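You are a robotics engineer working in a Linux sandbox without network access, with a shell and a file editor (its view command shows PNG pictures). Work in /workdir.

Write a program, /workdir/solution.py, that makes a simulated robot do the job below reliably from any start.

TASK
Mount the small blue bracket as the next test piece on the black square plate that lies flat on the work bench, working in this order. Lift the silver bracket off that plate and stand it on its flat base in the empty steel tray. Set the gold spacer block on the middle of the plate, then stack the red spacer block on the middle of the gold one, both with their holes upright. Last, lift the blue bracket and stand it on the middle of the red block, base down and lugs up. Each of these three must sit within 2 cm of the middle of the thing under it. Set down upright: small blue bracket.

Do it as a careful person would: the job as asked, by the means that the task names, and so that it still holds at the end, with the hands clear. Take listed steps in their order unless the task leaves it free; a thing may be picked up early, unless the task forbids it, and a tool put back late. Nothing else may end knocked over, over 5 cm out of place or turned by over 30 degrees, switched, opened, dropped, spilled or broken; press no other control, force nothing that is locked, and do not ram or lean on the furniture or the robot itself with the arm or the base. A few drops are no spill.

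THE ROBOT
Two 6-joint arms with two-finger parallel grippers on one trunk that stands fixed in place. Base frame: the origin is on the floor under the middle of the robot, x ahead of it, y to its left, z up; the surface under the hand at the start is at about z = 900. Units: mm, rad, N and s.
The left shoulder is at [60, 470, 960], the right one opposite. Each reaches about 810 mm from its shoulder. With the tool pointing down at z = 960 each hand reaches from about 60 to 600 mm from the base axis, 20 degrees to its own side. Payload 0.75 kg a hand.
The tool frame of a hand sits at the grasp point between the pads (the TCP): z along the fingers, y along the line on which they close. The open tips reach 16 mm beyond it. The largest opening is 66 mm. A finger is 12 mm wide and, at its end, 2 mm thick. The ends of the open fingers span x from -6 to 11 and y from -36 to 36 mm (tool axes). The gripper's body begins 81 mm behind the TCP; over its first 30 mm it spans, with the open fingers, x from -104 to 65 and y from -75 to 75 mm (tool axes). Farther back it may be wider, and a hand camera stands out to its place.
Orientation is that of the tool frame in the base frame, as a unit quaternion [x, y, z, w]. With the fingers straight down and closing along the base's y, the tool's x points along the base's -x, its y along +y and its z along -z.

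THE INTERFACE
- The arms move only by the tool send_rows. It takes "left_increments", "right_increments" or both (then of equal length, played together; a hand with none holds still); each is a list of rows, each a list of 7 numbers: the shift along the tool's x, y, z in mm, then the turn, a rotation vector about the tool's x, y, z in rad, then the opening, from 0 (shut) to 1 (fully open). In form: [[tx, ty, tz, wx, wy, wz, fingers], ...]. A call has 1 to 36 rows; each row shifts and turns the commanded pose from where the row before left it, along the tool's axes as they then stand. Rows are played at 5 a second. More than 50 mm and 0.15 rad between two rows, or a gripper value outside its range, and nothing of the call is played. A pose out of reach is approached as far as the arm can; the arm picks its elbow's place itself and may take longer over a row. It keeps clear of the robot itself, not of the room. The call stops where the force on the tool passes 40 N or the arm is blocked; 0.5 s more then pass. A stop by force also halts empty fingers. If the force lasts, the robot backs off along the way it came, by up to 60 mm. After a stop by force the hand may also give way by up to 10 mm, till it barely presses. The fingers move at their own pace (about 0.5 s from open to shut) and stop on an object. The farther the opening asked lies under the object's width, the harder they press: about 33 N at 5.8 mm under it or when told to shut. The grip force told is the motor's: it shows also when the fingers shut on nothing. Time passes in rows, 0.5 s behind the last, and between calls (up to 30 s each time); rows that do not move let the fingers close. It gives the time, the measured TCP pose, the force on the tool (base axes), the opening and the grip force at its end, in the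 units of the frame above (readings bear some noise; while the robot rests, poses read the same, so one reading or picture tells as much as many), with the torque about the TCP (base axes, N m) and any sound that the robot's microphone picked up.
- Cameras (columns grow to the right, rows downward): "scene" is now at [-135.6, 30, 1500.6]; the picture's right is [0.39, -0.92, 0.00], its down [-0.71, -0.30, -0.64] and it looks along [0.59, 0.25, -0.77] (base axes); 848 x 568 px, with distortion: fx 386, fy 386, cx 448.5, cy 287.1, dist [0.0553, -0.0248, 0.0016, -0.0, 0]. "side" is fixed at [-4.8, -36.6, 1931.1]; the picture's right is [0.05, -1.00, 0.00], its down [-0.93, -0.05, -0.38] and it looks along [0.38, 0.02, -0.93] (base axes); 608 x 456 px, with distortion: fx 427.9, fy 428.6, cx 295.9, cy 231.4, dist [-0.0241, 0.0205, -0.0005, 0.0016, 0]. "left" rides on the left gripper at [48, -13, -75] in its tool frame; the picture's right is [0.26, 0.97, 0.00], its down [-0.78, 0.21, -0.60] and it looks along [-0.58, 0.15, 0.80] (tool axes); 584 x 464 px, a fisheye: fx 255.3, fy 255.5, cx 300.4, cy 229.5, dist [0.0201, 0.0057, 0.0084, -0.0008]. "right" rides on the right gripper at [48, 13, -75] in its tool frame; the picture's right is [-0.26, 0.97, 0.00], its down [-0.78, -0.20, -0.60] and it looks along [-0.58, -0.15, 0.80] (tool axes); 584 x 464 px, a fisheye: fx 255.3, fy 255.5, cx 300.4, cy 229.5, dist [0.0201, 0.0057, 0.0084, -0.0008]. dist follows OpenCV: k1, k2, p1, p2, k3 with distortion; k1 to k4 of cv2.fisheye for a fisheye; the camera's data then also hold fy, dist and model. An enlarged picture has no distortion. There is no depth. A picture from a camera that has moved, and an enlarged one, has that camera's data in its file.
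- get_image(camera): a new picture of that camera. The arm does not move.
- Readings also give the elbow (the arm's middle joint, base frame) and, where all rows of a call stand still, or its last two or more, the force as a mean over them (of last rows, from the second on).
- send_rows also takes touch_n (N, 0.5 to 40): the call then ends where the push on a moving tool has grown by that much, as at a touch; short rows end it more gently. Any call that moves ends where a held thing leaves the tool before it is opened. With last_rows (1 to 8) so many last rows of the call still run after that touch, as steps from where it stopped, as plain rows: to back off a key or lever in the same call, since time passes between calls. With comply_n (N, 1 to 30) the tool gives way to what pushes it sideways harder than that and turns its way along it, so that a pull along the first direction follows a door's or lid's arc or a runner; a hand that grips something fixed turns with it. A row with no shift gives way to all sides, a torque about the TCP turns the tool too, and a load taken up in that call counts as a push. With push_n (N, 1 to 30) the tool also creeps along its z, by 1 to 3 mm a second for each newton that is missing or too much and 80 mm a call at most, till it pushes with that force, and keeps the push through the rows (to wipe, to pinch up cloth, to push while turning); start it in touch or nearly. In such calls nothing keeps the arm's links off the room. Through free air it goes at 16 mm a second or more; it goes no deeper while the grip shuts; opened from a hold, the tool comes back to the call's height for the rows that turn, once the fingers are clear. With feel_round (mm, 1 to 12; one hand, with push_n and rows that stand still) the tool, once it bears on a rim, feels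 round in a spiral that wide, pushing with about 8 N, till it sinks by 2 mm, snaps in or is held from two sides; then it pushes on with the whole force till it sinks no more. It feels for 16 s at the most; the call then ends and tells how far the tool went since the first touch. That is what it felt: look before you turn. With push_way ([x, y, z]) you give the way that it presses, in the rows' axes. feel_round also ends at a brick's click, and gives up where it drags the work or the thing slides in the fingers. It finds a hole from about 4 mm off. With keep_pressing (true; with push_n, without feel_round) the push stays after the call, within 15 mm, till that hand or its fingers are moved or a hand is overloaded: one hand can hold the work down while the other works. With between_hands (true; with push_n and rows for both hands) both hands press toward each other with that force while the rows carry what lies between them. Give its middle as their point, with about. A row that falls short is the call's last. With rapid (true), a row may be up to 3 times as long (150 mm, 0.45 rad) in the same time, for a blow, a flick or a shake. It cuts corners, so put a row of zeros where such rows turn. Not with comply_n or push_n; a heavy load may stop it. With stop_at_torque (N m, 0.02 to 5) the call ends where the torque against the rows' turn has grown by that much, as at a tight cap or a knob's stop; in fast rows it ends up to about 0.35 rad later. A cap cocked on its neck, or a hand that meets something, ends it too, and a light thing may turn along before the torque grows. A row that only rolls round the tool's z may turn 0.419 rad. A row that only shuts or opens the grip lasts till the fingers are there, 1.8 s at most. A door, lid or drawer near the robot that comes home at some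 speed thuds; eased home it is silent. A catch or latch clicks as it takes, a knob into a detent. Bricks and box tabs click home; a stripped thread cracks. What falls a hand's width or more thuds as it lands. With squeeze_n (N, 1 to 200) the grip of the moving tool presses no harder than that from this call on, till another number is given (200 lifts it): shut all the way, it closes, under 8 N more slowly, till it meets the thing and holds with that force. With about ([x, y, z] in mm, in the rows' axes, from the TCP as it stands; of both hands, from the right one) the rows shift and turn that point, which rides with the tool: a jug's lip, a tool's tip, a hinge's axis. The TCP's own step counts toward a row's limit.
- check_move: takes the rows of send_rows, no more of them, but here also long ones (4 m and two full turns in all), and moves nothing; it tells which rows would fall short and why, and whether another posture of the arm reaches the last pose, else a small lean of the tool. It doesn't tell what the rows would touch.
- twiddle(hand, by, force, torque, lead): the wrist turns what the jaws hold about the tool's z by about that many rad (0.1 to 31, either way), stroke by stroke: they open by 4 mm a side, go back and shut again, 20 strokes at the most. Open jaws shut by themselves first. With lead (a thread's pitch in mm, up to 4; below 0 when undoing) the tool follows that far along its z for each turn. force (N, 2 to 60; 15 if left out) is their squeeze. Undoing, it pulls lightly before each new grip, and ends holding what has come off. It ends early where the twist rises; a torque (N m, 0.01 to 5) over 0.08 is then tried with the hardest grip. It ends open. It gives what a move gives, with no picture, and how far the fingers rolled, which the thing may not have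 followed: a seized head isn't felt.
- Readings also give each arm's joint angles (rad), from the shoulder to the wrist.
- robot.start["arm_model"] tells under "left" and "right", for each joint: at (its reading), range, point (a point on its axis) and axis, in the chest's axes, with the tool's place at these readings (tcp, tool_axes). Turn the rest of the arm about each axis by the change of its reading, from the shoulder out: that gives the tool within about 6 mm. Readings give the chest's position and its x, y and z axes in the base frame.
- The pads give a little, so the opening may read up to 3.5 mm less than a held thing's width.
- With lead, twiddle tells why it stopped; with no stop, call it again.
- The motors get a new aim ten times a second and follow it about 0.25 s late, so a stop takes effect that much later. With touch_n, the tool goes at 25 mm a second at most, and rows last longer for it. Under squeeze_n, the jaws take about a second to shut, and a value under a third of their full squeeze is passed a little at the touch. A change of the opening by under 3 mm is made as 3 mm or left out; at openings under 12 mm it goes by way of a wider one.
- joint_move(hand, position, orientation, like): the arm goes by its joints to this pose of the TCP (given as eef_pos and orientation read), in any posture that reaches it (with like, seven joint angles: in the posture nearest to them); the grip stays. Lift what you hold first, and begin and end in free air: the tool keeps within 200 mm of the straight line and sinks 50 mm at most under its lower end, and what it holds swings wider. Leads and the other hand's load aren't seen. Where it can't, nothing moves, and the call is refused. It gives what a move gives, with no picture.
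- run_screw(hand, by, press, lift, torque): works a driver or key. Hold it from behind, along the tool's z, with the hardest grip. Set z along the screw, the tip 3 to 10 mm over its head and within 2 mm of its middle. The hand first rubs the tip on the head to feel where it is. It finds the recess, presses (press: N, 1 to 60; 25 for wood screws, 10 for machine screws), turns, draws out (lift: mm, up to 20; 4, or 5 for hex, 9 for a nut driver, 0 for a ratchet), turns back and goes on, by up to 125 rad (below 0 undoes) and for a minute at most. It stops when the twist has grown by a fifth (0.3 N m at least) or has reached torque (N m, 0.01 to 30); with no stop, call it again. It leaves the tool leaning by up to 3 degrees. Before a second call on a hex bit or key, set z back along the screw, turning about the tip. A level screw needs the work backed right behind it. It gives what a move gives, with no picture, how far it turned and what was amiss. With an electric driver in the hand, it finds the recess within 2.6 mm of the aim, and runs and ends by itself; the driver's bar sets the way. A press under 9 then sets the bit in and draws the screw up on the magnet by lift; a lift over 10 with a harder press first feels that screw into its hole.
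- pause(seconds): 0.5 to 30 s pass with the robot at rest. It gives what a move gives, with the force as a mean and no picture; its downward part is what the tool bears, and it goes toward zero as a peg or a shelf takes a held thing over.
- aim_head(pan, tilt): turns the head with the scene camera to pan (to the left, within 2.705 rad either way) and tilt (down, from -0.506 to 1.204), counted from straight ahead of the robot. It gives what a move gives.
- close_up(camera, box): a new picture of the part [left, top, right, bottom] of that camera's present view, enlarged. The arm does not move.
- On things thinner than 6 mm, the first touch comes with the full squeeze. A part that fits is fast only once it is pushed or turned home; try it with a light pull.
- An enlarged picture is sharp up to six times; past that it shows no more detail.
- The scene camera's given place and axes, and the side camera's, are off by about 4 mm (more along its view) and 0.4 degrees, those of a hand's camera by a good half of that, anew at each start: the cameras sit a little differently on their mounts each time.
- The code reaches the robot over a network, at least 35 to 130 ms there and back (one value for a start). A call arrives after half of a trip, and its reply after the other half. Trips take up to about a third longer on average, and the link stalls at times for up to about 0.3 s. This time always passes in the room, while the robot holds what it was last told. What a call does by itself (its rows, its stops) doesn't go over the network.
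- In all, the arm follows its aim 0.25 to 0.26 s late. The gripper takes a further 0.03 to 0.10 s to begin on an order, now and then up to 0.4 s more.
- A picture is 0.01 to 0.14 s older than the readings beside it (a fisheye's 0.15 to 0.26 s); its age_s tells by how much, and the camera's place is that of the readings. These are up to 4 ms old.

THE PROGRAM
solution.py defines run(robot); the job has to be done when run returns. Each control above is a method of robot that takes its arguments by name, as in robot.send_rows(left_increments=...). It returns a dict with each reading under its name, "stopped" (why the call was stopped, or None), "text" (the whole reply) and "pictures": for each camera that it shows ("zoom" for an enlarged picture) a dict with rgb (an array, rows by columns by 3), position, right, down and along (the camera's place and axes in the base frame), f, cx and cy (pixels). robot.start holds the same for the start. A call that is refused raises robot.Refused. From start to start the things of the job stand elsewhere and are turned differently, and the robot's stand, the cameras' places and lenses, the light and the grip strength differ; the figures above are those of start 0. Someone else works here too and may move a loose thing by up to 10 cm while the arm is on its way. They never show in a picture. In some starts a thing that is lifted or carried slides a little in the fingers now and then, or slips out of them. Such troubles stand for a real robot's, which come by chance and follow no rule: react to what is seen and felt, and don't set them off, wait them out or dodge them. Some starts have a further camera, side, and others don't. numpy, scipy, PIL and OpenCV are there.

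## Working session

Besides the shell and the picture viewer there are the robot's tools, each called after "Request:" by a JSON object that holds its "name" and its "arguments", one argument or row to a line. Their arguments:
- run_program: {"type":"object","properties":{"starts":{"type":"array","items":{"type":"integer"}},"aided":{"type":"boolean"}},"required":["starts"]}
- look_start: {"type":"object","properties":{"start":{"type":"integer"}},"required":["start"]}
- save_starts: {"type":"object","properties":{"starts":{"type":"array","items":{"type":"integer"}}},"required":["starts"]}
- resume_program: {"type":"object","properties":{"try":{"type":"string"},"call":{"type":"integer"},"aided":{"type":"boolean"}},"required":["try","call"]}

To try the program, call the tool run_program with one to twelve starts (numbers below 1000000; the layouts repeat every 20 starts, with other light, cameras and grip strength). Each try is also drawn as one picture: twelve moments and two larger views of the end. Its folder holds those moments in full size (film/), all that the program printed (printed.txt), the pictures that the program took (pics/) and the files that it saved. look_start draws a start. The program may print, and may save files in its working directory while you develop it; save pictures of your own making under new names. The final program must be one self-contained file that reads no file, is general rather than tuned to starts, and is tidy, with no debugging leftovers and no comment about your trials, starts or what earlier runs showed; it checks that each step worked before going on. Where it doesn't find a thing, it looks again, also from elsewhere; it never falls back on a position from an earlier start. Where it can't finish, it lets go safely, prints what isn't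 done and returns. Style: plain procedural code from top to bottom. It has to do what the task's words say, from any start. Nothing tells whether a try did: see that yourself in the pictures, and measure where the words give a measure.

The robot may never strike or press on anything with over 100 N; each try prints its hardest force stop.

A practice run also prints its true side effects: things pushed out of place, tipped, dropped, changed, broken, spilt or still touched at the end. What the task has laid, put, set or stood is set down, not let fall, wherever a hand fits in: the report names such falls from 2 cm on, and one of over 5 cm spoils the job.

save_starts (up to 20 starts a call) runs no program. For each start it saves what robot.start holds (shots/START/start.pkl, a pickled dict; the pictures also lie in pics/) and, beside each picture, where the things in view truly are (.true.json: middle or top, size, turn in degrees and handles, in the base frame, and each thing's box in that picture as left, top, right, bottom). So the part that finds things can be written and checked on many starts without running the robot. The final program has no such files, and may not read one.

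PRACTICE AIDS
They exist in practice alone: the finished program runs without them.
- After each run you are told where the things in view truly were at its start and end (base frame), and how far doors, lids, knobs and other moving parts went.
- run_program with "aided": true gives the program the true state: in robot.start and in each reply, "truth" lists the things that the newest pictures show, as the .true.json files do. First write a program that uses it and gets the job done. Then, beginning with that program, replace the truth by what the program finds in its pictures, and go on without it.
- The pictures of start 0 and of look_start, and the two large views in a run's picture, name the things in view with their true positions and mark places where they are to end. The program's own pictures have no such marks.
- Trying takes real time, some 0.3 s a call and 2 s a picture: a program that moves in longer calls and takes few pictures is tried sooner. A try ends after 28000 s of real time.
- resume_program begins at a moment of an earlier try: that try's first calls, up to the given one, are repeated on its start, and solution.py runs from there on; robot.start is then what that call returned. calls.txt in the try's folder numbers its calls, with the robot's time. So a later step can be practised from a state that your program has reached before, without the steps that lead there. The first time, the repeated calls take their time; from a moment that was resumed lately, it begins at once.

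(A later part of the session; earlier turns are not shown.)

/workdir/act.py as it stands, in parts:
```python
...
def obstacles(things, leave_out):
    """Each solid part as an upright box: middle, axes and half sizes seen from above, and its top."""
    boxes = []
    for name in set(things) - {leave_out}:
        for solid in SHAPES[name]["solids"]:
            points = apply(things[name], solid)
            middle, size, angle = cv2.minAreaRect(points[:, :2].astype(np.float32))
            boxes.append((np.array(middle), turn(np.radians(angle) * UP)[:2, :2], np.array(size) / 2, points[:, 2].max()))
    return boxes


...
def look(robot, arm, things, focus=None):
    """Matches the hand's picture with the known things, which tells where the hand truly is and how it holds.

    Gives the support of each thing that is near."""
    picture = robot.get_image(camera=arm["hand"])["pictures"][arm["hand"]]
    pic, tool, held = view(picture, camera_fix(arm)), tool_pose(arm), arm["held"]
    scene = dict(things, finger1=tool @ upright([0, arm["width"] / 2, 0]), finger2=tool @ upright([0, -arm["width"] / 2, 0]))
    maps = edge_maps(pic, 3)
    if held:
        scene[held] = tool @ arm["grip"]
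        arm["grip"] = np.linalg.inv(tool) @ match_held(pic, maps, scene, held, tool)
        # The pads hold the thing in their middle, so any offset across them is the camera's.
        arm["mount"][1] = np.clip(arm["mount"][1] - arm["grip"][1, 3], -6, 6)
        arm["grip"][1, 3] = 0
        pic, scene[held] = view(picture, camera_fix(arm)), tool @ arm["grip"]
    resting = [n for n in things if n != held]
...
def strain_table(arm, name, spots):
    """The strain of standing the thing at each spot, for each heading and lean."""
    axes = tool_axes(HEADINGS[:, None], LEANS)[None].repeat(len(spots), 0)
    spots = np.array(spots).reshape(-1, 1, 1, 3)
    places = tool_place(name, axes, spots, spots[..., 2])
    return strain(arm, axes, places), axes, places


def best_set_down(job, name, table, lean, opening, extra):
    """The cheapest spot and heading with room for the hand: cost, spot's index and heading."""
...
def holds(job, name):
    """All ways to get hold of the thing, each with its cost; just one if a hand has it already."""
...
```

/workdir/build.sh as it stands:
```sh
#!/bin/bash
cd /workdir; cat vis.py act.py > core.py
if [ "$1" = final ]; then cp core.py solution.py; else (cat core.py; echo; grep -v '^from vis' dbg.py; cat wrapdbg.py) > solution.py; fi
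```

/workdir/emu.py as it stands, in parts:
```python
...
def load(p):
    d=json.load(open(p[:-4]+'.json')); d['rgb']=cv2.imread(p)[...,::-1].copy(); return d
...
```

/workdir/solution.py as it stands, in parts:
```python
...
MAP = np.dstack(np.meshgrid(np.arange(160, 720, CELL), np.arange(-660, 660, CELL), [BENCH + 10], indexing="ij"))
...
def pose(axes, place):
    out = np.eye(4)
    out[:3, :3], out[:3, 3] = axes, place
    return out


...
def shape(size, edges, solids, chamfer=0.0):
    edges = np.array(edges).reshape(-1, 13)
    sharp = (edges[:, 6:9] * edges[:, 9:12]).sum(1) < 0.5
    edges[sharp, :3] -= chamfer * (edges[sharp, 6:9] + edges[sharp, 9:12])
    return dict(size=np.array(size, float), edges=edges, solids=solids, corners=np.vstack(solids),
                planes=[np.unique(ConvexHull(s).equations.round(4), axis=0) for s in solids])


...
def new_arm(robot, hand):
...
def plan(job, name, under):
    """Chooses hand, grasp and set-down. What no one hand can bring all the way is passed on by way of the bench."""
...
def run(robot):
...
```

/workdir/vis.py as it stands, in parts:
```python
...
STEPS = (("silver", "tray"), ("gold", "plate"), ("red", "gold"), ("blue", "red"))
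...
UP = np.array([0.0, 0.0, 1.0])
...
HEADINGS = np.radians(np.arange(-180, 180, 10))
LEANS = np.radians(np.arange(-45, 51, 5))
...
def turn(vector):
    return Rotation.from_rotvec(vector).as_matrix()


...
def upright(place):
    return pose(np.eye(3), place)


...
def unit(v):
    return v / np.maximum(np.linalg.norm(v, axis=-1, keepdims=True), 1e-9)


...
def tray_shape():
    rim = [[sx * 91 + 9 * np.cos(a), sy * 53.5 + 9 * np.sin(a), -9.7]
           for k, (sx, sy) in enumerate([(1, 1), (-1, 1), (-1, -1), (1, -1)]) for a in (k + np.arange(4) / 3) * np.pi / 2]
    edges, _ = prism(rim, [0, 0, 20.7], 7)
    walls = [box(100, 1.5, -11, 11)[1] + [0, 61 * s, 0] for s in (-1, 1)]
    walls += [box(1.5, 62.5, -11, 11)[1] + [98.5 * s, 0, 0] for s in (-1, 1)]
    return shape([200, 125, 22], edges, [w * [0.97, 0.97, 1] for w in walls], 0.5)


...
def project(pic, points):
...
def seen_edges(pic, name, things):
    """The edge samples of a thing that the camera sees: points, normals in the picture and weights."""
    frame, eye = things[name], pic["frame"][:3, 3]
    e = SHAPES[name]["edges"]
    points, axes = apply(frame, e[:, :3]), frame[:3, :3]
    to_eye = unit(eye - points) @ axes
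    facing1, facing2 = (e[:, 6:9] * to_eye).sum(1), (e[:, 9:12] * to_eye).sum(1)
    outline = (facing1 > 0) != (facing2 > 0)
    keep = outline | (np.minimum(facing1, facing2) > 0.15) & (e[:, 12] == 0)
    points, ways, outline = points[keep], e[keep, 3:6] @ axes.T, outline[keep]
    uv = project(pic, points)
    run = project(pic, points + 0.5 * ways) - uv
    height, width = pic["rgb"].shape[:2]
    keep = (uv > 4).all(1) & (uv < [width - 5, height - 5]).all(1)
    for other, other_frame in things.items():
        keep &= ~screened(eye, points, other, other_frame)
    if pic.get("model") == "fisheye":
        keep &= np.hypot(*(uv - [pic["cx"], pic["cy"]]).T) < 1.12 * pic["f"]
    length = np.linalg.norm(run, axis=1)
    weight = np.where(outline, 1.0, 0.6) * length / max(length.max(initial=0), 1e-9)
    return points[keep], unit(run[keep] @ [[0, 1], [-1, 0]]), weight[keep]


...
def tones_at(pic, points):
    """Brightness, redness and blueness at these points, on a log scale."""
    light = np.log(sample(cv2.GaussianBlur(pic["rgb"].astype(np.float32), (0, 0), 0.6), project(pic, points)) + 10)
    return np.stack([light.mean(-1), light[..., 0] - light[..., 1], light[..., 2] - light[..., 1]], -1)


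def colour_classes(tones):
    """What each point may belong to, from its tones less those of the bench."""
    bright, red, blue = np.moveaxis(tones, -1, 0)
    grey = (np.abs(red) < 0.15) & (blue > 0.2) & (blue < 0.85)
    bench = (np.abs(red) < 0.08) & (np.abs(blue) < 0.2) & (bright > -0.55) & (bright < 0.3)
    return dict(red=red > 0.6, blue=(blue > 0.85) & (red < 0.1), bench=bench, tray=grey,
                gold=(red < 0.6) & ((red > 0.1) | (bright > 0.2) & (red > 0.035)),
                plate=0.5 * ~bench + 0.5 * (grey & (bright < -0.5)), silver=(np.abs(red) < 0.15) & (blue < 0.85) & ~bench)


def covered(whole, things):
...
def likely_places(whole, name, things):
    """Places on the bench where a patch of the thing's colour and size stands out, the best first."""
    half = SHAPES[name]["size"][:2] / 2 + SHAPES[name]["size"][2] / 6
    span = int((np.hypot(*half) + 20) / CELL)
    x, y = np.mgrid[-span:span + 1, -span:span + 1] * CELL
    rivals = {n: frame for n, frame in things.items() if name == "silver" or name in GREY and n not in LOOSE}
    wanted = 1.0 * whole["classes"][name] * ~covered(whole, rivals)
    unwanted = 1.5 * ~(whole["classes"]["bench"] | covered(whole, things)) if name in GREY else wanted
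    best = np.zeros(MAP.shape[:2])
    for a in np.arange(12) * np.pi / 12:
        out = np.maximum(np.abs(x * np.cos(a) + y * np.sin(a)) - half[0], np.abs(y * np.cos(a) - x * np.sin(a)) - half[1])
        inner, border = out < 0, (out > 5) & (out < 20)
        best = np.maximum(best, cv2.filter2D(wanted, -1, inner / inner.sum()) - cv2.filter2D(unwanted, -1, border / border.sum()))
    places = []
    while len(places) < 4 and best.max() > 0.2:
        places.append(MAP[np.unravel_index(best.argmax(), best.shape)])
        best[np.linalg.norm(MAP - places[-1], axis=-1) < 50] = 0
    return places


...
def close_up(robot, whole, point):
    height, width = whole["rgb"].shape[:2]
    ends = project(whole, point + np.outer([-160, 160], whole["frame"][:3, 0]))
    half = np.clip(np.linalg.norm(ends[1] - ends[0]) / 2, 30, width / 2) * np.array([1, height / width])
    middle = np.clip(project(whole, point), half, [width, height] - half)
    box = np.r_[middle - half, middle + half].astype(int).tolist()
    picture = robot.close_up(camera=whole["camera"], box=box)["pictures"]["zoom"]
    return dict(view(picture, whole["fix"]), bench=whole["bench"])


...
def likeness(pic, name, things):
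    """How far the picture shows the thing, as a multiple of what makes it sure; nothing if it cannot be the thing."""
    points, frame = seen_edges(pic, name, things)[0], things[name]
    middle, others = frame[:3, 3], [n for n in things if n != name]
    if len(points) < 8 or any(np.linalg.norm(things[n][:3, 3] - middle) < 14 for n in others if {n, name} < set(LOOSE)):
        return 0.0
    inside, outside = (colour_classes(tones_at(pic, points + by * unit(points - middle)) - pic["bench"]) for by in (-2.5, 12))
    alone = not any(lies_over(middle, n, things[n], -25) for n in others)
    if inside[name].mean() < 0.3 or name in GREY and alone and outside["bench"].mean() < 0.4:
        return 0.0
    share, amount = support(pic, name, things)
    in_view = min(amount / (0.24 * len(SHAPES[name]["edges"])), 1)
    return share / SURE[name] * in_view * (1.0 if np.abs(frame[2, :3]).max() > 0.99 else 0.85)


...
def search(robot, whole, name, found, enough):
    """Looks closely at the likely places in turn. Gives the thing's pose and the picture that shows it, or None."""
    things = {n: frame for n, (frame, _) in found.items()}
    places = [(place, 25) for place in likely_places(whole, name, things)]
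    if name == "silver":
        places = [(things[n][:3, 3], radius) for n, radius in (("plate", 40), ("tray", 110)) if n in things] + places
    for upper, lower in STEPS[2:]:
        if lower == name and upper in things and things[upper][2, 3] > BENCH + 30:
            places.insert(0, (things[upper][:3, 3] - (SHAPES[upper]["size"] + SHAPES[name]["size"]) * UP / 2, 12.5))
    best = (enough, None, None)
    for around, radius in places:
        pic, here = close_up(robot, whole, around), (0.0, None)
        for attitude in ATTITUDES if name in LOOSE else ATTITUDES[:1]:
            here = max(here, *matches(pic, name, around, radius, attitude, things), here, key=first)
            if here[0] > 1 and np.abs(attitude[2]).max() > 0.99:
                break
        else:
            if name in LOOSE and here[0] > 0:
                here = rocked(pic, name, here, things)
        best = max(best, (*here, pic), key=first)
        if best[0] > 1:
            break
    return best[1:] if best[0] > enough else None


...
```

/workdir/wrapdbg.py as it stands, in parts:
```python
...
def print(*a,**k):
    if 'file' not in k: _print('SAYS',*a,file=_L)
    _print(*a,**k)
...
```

```bash
cd /workdir && sed -n 331,640p act.py
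```

```text
        if arm:
            play(robot, arm, [np.r_[330, 0.35 * arm["shoulder"][1], BENCH + 230, 0, 0, 0]])
            arm["doubt"] = DOUBT_FIRST
            if found:
                look(robot, arm, bring_to_rest(found, head["frame"][:3, 3]))
            whole = overview(robot, arm["hand"], camera_fix(arm))
        for name in wanted:
            if name not in found and (hit := search(robot, whole, name, found, enough)):
                found[name] = hit
        if arm:
            park(robot, arm)
        if len(found) == len(wanted):
            break
    things = bring_to_rest(found, head["frame"][:3, 3])
    job["things"], job["room"] = {**known, **things}, room_map(head, things)
    return [n for n in wanted if n not in found]


# ---------------------------------------------------------------- planning

def tool_place(name, axes, middle, bottom):
    """Where the tool must be to have the thing's middle between its pads and its tips just off the ground."""
    tips = np.maximum(*[-(axes @ [x, 0, 16])[..., 2] for x in (-6, 11)])
    place = middle - axes @ [2.5, 0, 7]
    place[..., 2] = bottom + tips + TIP_GAP[name]
    return place


def grips(name):
    """Ways to hold the thing so that it can be stood up: its pose in the tool's frame, the width there and a cost.

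    A block may be held either way up, and a bracket, if need be, by the ends of its lugs."""
    size = SHAPES[name]["size"]
    for quarter in range(4):
        for axes in tool_axes(quarter * np.pi / 2, LEANS):
            grip = np.linalg.inv(pose(axes, tool_place(name, axes, np.zeros(3), -size[2] / 2)))
            if name in BLOCKS:
                yield grip @ pose(DOWN, 0), size[1], 0
            if name in BLOCKS or quarter in (0, 2):
                yield grip, size[1], 0
            elif abs(axes[2, 0]) > 0.4:
                yield shifted(grip, 9 * UP), LUG_LENGTH, 20


def strain_table(arm, name, spots):
    """The strain of standing the thing at each spot, for each heading and lean."""
    axes = tool_axes(HEADINGS[:, None], LEANS)[None].repeat(len(spots), 0)
    spots = np.array(spots).reshape(-1, 1, 1, 3)
    places = tool_place(name, axes, spots, spots[..., 2])
    return strain(arm, axes, places), axes, places


def best_set_down(job, name, table, lean, opening, extra):
    """The cheapest spot and heading with room for the hand: cost, spot's index and heading."""
    costs, axes, places = table
    costs = costs[..., lean] + extra
    boxes = obstacles(job["things"], name)
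    best = (np.inf, None, None)
    for index in np.argsort(costs, axis=None)[:150]:
        i, j = np.unravel_index(index, costs.shape)
        if costs[i, j] >= best[0]:
            break
        tool = pose(axes[i, j, lean], places[i, j, lean])
        points = apply(tool, hand_points(opening))
        floor = points[:42, 2].min() - TIP_GAP[name]
        best = min(best, (costs[i, j] + crowding(points, boxes, job["room"], floor), i, HEADINGS[j]), key=lambda b: b[0])
    return best


def goal_spots(things, under):
    """Where a thing may stand on this one, each with a cost."""
    frame = things[under]
    offsets = grid(np.arange(-45, 46, 15.0), [-8.0, 0, 8], [0]) if under == "tray" else np.zeros((1, 3))
    spots = apply(frame, offsets)
    spots[:, 2] = surface(under, frame)
    return spots, ((offsets / [30, 8, 1]) ** 2).sum(1)


def free_spots(job, name):
    """Places on the bare bench with room for the thing and a hand."""
    spots = MAP[::6, ::6][job["room"][::6, ::6] > 45] - 10 * UP
    spots = spots[np.abs(spots[:, 1]) < 400]
    for other, frame in job["things"].items():
        if other != name:
            spots = spots[np.array([not lies_over(s, other, frame, -55) for s in spots], bool)]
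    return spots


def standing_lean(name, grip):
    """The tool's lean and roll at which the thing that it holds this way stands upright."""
    up = grip[:3, 2] * (-np.sign(grip[2, 2]) if name in BLOCKS else 1)
    return np.arctan2(-up[0], -up[2]), np.arcsin(up[1])


def holds(job, name):
    """All ways to get hold of the thing, each with its cost; just one if a hand has it already."""
    for hand, arm in job["arms"].items():
        if arm["held"]:
            yield 0.0, dict(hand=hand, grip=arm["grip"], opening=FULL_OPENING if name in BLOCKS else 50.0)
            return
    frame, boxes = job["things"][name], obstacles(job["things"], name)
    floor = corners(name, frame)[:, 2].min()
    for hand, arm in job["arms"].items():
        for grip, width, cost in grips(name):
            tool = frame @ np.linalg.inv(grip)
            cost += strain(arm, tool[:3, :3], tool[:3, 3])
            for opening, narrow in ((width + 26, 0), (width + 16, 2)) if cost < np.inf else ():
                swept = np.vstack([apply(tool, hand_points(opening) - [0, 0, back]) for back in (0, 15, 30, 55)])
                yield (cost + narrow + crowding(swept, boxes, job["room"], floor),
                       dict(hand=hand, grip=grip, width=width, opening=opening))


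def plan(job, name, under):
    """Chooses hand, grasp and set-down. What no one hand can bring all the way is passed on by way of the bench."""
    things, arms = job["things"], job["arms"]
    halts = free_spots(job, name)
    at_halts = {hand: strain_table(arm, name, halts) for hand, arm in arms.items()}
    onward = np.linalg.norm(halts - things[name][:3, 3], axis=1)[:, None] / 200
    if under:
        spots, spot_costs = goal_spots(things, under)
        opening = min(SHAPES[name]["size"][1] + 26, FULL_OPENING)
        direct = {hand: [best_set_down(job, name, table, lean, opening, spot_costs[:, None]) for lean in range(len(LEANS))]
                  for hand, arm in arms.items() for table in [strain_table(arm, name, spots)]}
        second = np.min([(at_halts[hand][0] + [d[0] for d in direct[hand]]).min(2) for hand in arms], axis=0)
        quarters = range(4) if name in BLOCKS else (0, 2)
        onward = onward + RELAY_COST + np.min([np.roll(second, q * len(HEADINGS) // 4, 1) for q in quarters], axis=0)
    best = dict(cost=np.inf)
    for cost, hold in sorted(holds(job, name), key=lambda h: h[0]):
        lean_gaps = np.abs(LEANS - standing_lean(name, hold["grip"])[0])
        if cost >= best["cost"] or lean_gaps.min() > 0.06:
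            continue
        hand, lean = hold["hand"], lean_gaps.argmin()
        if under and cost + direct[hand][lean][0] < best["cost"]:
            rest, i, heading = direct[hand][lean]
            best = dict(hold, cost=cost + rest, under=under, spot=spots[i], heading=heading)
        if cost + onward.min(initial=np.inf) < best["cost"]:
            rest, i, heading = best_set_down(job, name, at_halts[hand], lean, hold["opening"], onward)
            if cost + rest < best["cost"]:
                best = dict(hold, cost=cost + rest, under=None, spot=halts[i], heading=heading)
    if best["cost"] == np.inf:
        raise Trouble(f"no hand can take the {TITLES[name]} to its place")
    return best


# ---------------------------------------------------------------- taking and setting down

def take(robot, job, name, way):
    """Closes in on the thing, looking again at each stage, and grips it."""
    things, arm = job["things"], job["arms"][way["hand"]]

    def grasp(back):
        return things[name] @ np.linalg.inv(way["grip"]) @ upright([0, 0, -back])

    arm["opening"] = way["opening"]
    travel(robot, arm, things, shifted(grasp(80), 15 * UP), 45)
    confirm(robot, job, arm, name)
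    for back, aside, height in ((62, 12, 12), (42, 5, 6), (18, 4, 5), (0, 3, 2.5)):
        settle(robot, arm, grasp(back), aside, height)
        confirm(robot, job, arm, name)
    if np.linalg.norm((tool_pose(arm) - grasp(0))[:3, 3]) > 7:
        raise Trouble(f"the hand does not get to the {TITLES[name]}")
    set_fingers(robot, arm, 0)
    if abs(arm["width"] + 1 - way["width"]) > 4.5:
        set_fingers(robot, arm, way["opening"])
        raise Trouble(f"the {TITLES[name]} is not between the pads")
    grip = np.linalg.inv(tool_pose(arm)) @ things[name]
    k = np.abs(grip[1, :3]).argmax()
    squared = turn(np.cross(grip[:3, k] * np.sign(grip[1, k]), [0, 1, 0])) @ grip[:3, :3]
    arm.update(held=name, grip=pose(squared, grip[:3, 3] * [1, 0, 1]), origin=tool_pose(arm))


def set_down(robot, job, way):
    """Carries the held thing over its spot, lines it up by sight, lowers it till it bears, and lets go."""
    things, arm, under = job["things"], job["arms"][way["hand"]], way["under"]
    name = arm["held"]
    offset = way["spot"] - things[under][:3, 3] if under else None

    def goal(above):
        """The tool's pose that holds the thing upright; it comes in on a slant, which the soft joints follow best."""
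        spot = things[under][:3, 3] + offset if under else way["spot"]
        slant = UP - 0.4 * unit((spot - arm["shoulder"]) * [1, 1, 0])
        axes = tool_axes(way["heading"], *standing_lean(name, arm["grip"]))
        return pose(axes, spot + above * slant + SHAPES[name]["size"][2] / 2 * UP - axes @ arm["grip"][:3, 3])

    travel(robot, arm, things, goal(26), MARGIN)
    confirm(robot, job, arm, under)
    for above, aside, height in ((18, 8, 6), (9, 3, 4.5)):
        settle(robot, arm, goal(above), aside, height)
        confirm(robot, job, arm, under)
    if np.linalg.norm((tool_pose(arm) - goal(9))[:2, 3]) > 8:
        raise Trouble(f"the hand does not get the {TITLES[name]} over its place")
    lower(robot, arm, goal(0))
    placed = tool_pose(arm) @ arm["grip"]
    things[name] = pose(levelled(placed[:3, :3]), np.r_[placed[:2, 3], (goal(0) @ arm["grip"])[2, 3]])
    arm["held"] = None
    set_fingers(robot, arm, way["opening"])


def lower(robot, arm, goal):
    """Goes down until what is under the thing holds the soft arm back, then takes the pressure off."""
    pressed = 0.0
    for _ in range(6):
        before = tool_pose(arm)
        by = (goal - before)[:3, 3]
        by = by if by[2] < -4 and pressed < 3 else -4 * UP
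        play(robot, arm, [to_numbers(arm, shifted(before, by))])
        pressed = max(pressed + (tool_pose(arm) - before)[2, 3] - by[2], 0)
        early = (tool_pose(arm) - goal)[2, 3]
        if pressed > max(4, early + 2):
            drive(robot, arm, [arm["command"] + np.r_[pressed * UP, np.zeros(3)]])
            arm["command"] = command_for(arm, arm["read"])
            if early < 10:
                return
            break
    raise Trouble(f"the {TITLES[arm['held']]} does not come to rest where it should")


# ---------------------------------------------------------------- the job

def on_top(things, name):
    """The things that stand on this one, the topmost last."""
    above = [n for n in LOOSE if n != name and things[n][2, 3] > surface(name, things[name])
             and lies_over(things[n][:3, 3], name, things[name], -12)]
    return sorted(above, key=lambda n: things[n][2, 3])


def uprightness(name, frame):
    return abs(frame[2, 2]) if name in BLOCKS else frame[2, 2]


def in_place(things, name, under):
    frame, base = things[name], things[under]
    stands = uprightness(name, frame) > 0.99
    rests = abs(corners(name, frame)[:, 2].min() - surface(under, base)) < 2
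    if under == "tray":
        return stands and rests and all(lies_over(p, under, base) for p in corners(name, frame))
    return stands and rests and np.linalg.norm((frame - base)[:2, 3]) < (16 if on_top(things, name) else 9)


def next_move(things):
    """The first step that is not done, or None at the end. What is in its way, or has tipped, goes on the bench."""
    for name, under in STEPS:
        if not in_place(things, name, under):
            in_the_way = [n for n in on_top(things, under) if n != name and under != "tray"] + on_top(things, name)
            if in_the_way:
                return in_the_way[-1], None
            return name, under if uprightness(name, things[name]) > 0.9 else None
    return None


def work(robot, job):
    """Looks over the bench and makes one move. Tells whether the job is done."""
    holder = next((arm for arm in job["arms"].values() if arm["held"]), None)
    if holder and holder["width"] < EMPTY:
        holder["held"] = holder = None
    for arm in job["arms"].values():
        if arm is holder:
            travel(robot, arm, job["things"], shifted(arm["origin"], 25 * UP), MARGIN)
        else:
            park(robot, arm)
    robot.aim_head(pan=0.0, tilt=0.85)
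    missing = survey(robot, job)
    if holder:
        name, under = job["move"]
        way = plan(job, name, None if under in missing or job["setbacks"] > 1 else under)
    elif missing:
        raise Trouble("not found: " + ", ".join(TITLES[n] for n in missing))
    elif not next_move(job["things"]):
        return True
    else:
        name, under = job["move"] = next_move(job["things"])
        way = plan(job, name, under)
        take(robot, job, name, way)
    set_down(robot, job, way)
    return False


def give_up(robot, job):
    """Puts back what a hand still holds, takes the hands away and tells what is left to do."""
    things = job["things"]
    for arm in job["arms"].values():
        with suppress(Trouble, robot.Refused):
            if arm["held"]:
                travel(robot, arm, things, shifted(arm["origin"], 10 * UP), MARGIN)
                lower(robot, arm, arm["origin"])
        with suppress(Trouble, robot.Refused):
            set_fingers(robot, arm, FULL_OPENING)
            park(robot, arm)
    for name, under in STEPS:
        if len(things) < len(SURE) or not in_place(things, name, under):
            print(f"Not done: the {TITLES[name]} was not seen in its place, the {TITLES[under]}.")


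def run(robot):
    job = dict(things={}, setbacks=0, arms={hand: new_arm(robot, hand) for hand in ("left", "right")})
    for _ in range(ROUNDS):
        try:
            if work(robot, job):
                print("Done: the silver bracket stands in the tray, and the blue one on the stack.")
                return
            job["setbacks"] = 0
        except (Trouble, robot.Refused) as trouble:
            print(f"Setback: {trouble}.")
            job["setbacks"] += 1
            for arm in job["arms"].values():
                arm["doubt"] = DOUBT_FIRST
                arm["mishaps"].append(tool_pose(arm))
            if job["setbacks"] == MOST_SETBACKS:
                break
    give_up(robot, job)
```

```bash
cd /workdir && cp vis.py v/vis_old20.py && cp act.py v/act_old20.py && python3 - <<'EOF'
import re
def sub(path, old, new):
    s = open(path).read()
    assert s.count(old) == 1, (path, old, s.count(old))
    open(path, "w").write(s.replace(old, new))

sub("vis.py", """    rim = [[sx * 91 + 9 * np.cos(a), sy * 53.5 + 9 * np.sin(a), -9.7]
           for k, (sx, sy) in enumerate([(1, 1), (-1, 1), (-1, -1), (1, -1)]) for a in (k + np.arange(4) / 3) * np.pi / 2]
""", """    rim = [[sx * 91 + 9 * np.cos(a), sy * 53.5 + 9 * np.sin(a), -9.7]
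           for k, (sx, sy) in enumerate([(1, 1), (-1, 1), (-1, -1), (1, -1)])
           for a in (k + np.arange(4) / 3) * np.pi / 2]
""")
sub("vis.py", """                plate=0.5 * ~bench + 0.5 * (grey & (bright < -0.5)), silver=(np.abs(red) < 0.15) & (blue < 0.85) & ~bench)
""", """                plate=0.5 * ~bench + 0.5 * (grey & (bright < -0.5)),
                silver=(np.abs(red) < 0.15) & (blue < 0.85) & ~bench)
""")
sub("vis.py", """        out = np.maximum(np.abs(x * np.cos(a) + y * np.sin(a)) - half[0], np.abs(y * np.cos(a) - x * np.sin(a)) - half[1])
        inner, border = out < 0, (out > 5) & (out < 20)
        best = np.maximum(best, cv2.filter2D(wanted, -1, inner / inner.sum()) - cv2.filter2D(unwanted, -1, border / border.sum()))
""", """        along, across = x * np.cos(a) + y * np.sin(a), y * np.cos(a) - x * np.sin(a)
        out = np.maximum(np.abs(along) - half[0], np.abs(across) - half[1])
        inner, border = out < 0, (out > 5) & (out < 20)
        score = cv2.filter2D(wanted, -1, inner / inner.sum()) - cv2.filter2D(unwanted, -1, border / border.sum())
        best = np.maximum(best, score)
""")
sub("vis.py", """    inside, outside = (colour_classes(tones_at(pic, points + by * unit(points - middle)) - pic["bench"]) for by in (-2.5, 12))
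""", """    outward = unit(points - middle)
    inside, outside = (colour_classes(tones_at(pic, points + by * outward) - pic["bench"]) for by in (-2.5, 12))
""")
sub("act.py", """            boxes.append((np.array(middle), turn(np.radians(angle) * UP)[:2, :2], np.array(size) / 2, points[:, 2].max()))
""", """            axes = turn(np.radians(angle) * UP)[:2, :2]
            boxes.append((np.array(middle), axes, np.array(size) / 2, points[:, 2].max()))
""")
sub("act.py", """    scene = dict(things, finger1=tool @ upright([0, arm["width"] / 2, 0]), finger2=tool @ upright([0, -arm["width"] / 2, 0]))
""", """    pad = np.array([0, arm["width"] / 2, 0])
    scene = dict(things, finger1=tool @ upright(pad), finger2=tool @ upright(-pad))
""")
sub("act.py", """i, HEADINGS[j]), key=lambda b: b[0])
""", """i, HEADINGS[j]), key=first)
""")
sub("act.py", """        direct = {hand: [best_set_down(job, name, table, lean, opening, spot_costs[:, None]) for lean in range(len(LEANS))]
                  for hand, arm in arms.items() for table in [strain_table(arm, name, spots)]}
""", """        direct = {}
        for hand, arm in arms.items():
            table = strain_table(arm, name, spots)
            direct[hand] = [best_set_down(job, name, table, k, opening, spot_costs[:, None]) for k in range(len(LEANS))]
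""")
sub("act.py", """sorted(holds(job, name), key=lambda h: h[0])""", """sorted(holds(job, name), key=first)""")
EOF
awk 'length>120{print FILENAME":"FNR": "$0}' vis.py act.py; ./build.sh final
python3 - <<'EOF'
import ast, re
src = open("/workdir/solution.py").read()
tree = ast.parse(src)
names = set()
for node in tree.body:
    if isinstance(node, (ast.FunctionDef, ast.ClassDef)): names.add(node.name)
    elif isinstance(node, ast.Assign):
        for t in node.targets:
            for n in ast.walk(t):
                if isinstance(n, ast.Name): names.add(n.id)
    elif isinstance(node, (ast.Import, ast.ImportFrom)):
        for a in node.names: names.add(a.asname or a.name)
loads = [n.id for n in ast.walk(tree) if isinstance(n, ast.Name) and isinstance(n.ctx, ast.Load)]
print("unused globals:", [n for n in names if n not in loads])
for f in ast.walk(tree):
    if isinstance(f, ast.FunctionDef):
        st = {n.id for n in ast.walk(f) if isinstance(n, ast.Name) and isinstance(n.ctx, ast.Store)} | {a.arg for a in f.args.args}
        ld = {n.id for n in ast.walk(f) if isinstance(n, ast.Name) and isinstance(n.ctx, ast.Load)}
        un = st - ld - {"_"}
        if un: print(f.name, "unused", un)
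        sh = st & names
        if sh: print(f.name, "shadows", sh)
import builtins
allst = {n.id for n in ast.walk(tree) if isinstance(n, ast.Name) and isinstance(n.ctx, ast.Store)} | {a.arg for f in ast.walk(tree) if isinstance(f,(ast.FunctionDef,ast.Lambda)) for a in f.args.args} | {f.name for f in ast.walk(tree) if isinstance(f, ast.FunctionDef)}
print("undefined:", {n for n in loads if n not in allst and n not in names and not hasattr(builtins, n)})
print(re.findall(r"\n{4,}", src), len(src.splitlines()))
EOF
```

```text
unused globals: []
seen_edges shadows {'run'}
close_up shadows {'box'}
search shadows {'lower'}
undefined: {'ranges', 'trouble'}
[] 1210
```

```bash
cd /workdir && python3 - <<'EOF'
def sub(path, old, new):
    s = open(path).read()
    assert s.count(old) == 1, (path, old, s.count(old))
    open(path, "w").write(s.replace(old, new))
sub("vis.py", "    run = project(pic, points + 0.5 * ways) - uv\n", "    tangents = project(pic, points + 0.5 * ways) - uv\n")
sub("vis.py", "length = np.linalg.norm(run, axis=1)", "length = np.linalg.norm(tangents, axis=1)")
sub("vis.py", "unit(run[keep] @ [[0, 1], [-1, 0]])", "unit(tangents[keep] @ [[0, 1], [-1, 0]])")
sub("vis.py", """    box = np.r_[middle - half, middle + half].astype(int).tolist()
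    picture = robot.close_up(camera=whole["camera"], box=box)["pictures"]["zoom"]
""", """    part = np.r_[middle - half, middle + half].astype(int).tolist()
    picture = robot.close_up(camera=whole["camera"], box=part)["pictures"]["zoom"]
""")
sub("vis.py", """    for upper, lower in STEPS[2:]:
        if lower == name and""", """    for upper, under in STEPS[2:]:
        if under == name and""")
EOF
./build.sh final; awk 'length>120' solution.py; sed -n 1,60p emu.py; ls shots | head -50; cat shots/0/*.true.json 2>/dev/null | head -c 1500; ls shots/0 shots/0/pics
```

```text
import glob,json,re,os,ast,numpy as np,cv2
def load(p):
    d=json.load(open(p[:-4]+'.json')); d['rgb']=cv2.imread(p)[...,::-1].copy(); return d
def cases(run):
    """surveys of a run: (whole, zooms, truth)"""
    ps=sorted(glob.glob(run+'/pics/*.png')); out=[]
    for p in ps:
        k=os.path.basename(p)
        if k.startswith('000'): continue
        if 'scene' in k: out.append([p,[]]); on=True
        elif 'zoom' in k and out and on: out[-1][1].append(p)
        else: on=False
    L=open(run+'/log.txt').read().split('\n')
    tr=[ast.literal_eval(L[i+1].strip()[6:]) if L[i+1].strip().startswith('truth') else None for i,l in enumerate(L) if 'SURVEY' in l]
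    return [(w,z,t) for (w,z),t in zip(out,tr)] if len(out)==len(tr) else []
class Emu:
    def __init__(s,w,z):
        s.w=load(w); s.z=[load(p) for p in z]; s.n=0
    def get_image(s,camera):
        assert camera=='scene'; return dict(pictures=dict(scene=s.w))
    def close_up(s,camera,box):
        s.n+=1
        w=s.w; K=np.array([[w['f'],0,w['cx']],[0,w['fy'],w['cy']],[0,0,1]]); D=np.array(w['dist'],float)
        sc=848/(box[2]-box[0]); c=cv2.undistortPoints(np.array([[[(box[0]+box[2])/2,(box[1]+box[3])/2]]],float),K,D)[0,0]
        f=w['f']*sc; K2=np.array([[f,0,424-f*c[0]],[0,f,286-f*c[1]],[0,0,1]])
        mx,my=cv2.initUndistortRectifyMap(K,D,None,K2,(848,572),cv2.CV_32FC1)
        im=cv2.remap(w['rgb'],mx,my,cv2.INTER_CUBIC).astype(np.float32)
        def cen(z): return np.hypot((424-z['cx'])/z['f']-c[0],(286-z['cy'])/z['f']-c[1])
        for z in sorted(s.z,key=lambda z:-cen(z)):
            a=f/z['f']; M=np.array([[a,0,K2[0,2]-a*z['cx']],[0,a,K2[1,2]-a*z['cy']]])
            m=cv2.warpAffine(np.ones(z['rgb'].shape[:2],np.float32),M,(848,572))
            m=cv2.blur(cv2.erode(m,np.ones((31,31))),(27,27))[...,None]
            zz=cv2.warpAffine(z['rgb'],M,(848,572),flags=cv2.INTER_CUBIC)
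            im=im*(1-m)+zz*m
        p={k:w[k] for k in('position','right','down','along')}; p.update(f=f,cx=K2[0,2],cy=K2[1,2],rgb=im.clip(0,255).astype(np.uint8))
        return dict(pictures=dict(zoom=p))
0
1
10
1029
11
1130
12
120
1231
13
1332
14
1433
15
1534
16
1635
17
1736
18
1837
19
1938
2
2039
221
3
322
4
423
5
524
6
625
7
726
8
827
9
928
shots/0:
pics
start.pkl

shots/0/pics:
000_left.json
000_left.png
000_left.true.json
000_right.json
000_right.png
000_right.true.json
000_scene.json
000_scene.png
000_scene.true.json
000_side.json
000_side.png
000_side.true.json
```

```bash
cd /workdir && cat > t_empty.py <<'EOF'
import pickle, json, numpy as np, types
import solution as S
start = pickle.load(open("shots/0/start.pkl", "rb"))
robot = types.SimpleNamespace(start=start)
arms = {h: S.new_arm(robot, h) for h in ("left", "right")}
P = lambda x, y, z, a=0: S.pose(S.turn(a * S.UP), [x, y, z])
things = dict(plate=P(420, 100, 902.5), silver=P(420, 100, 924), tray=P(400, 300, 911), gold=P(400, -100, 912.5), red=P(330, 0, 912.5), blue=P(480, -20, 919))
for room in (0.0, 100.0):
    job = dict(things=things, arms=arms, setbacks=0, room=np.full(S.MAP.shape[:2], room, np.float32))
    for name, under in list(S.STEPS[:1]) + [("gold", None)]:
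        try:
            w = S.plan(job, name, under); print(room, name, w["hand"], w["cost"], w["spot"], w["under"])
        except S.Trouble as t: print(room, name, "Trouble", t)
EOF
python3 t_empty.py
```

```text
0.0 silver left 10.692079291205012 [400. 300. 904.] tray
0.0 gold Trouble no hand can take the gold block to its place
100.0 silver left 0.6920792912050105 [400. 300. 904.] tray
100.0 gold right 0.7012360794653875 [ 400. -108.  900.] None
```

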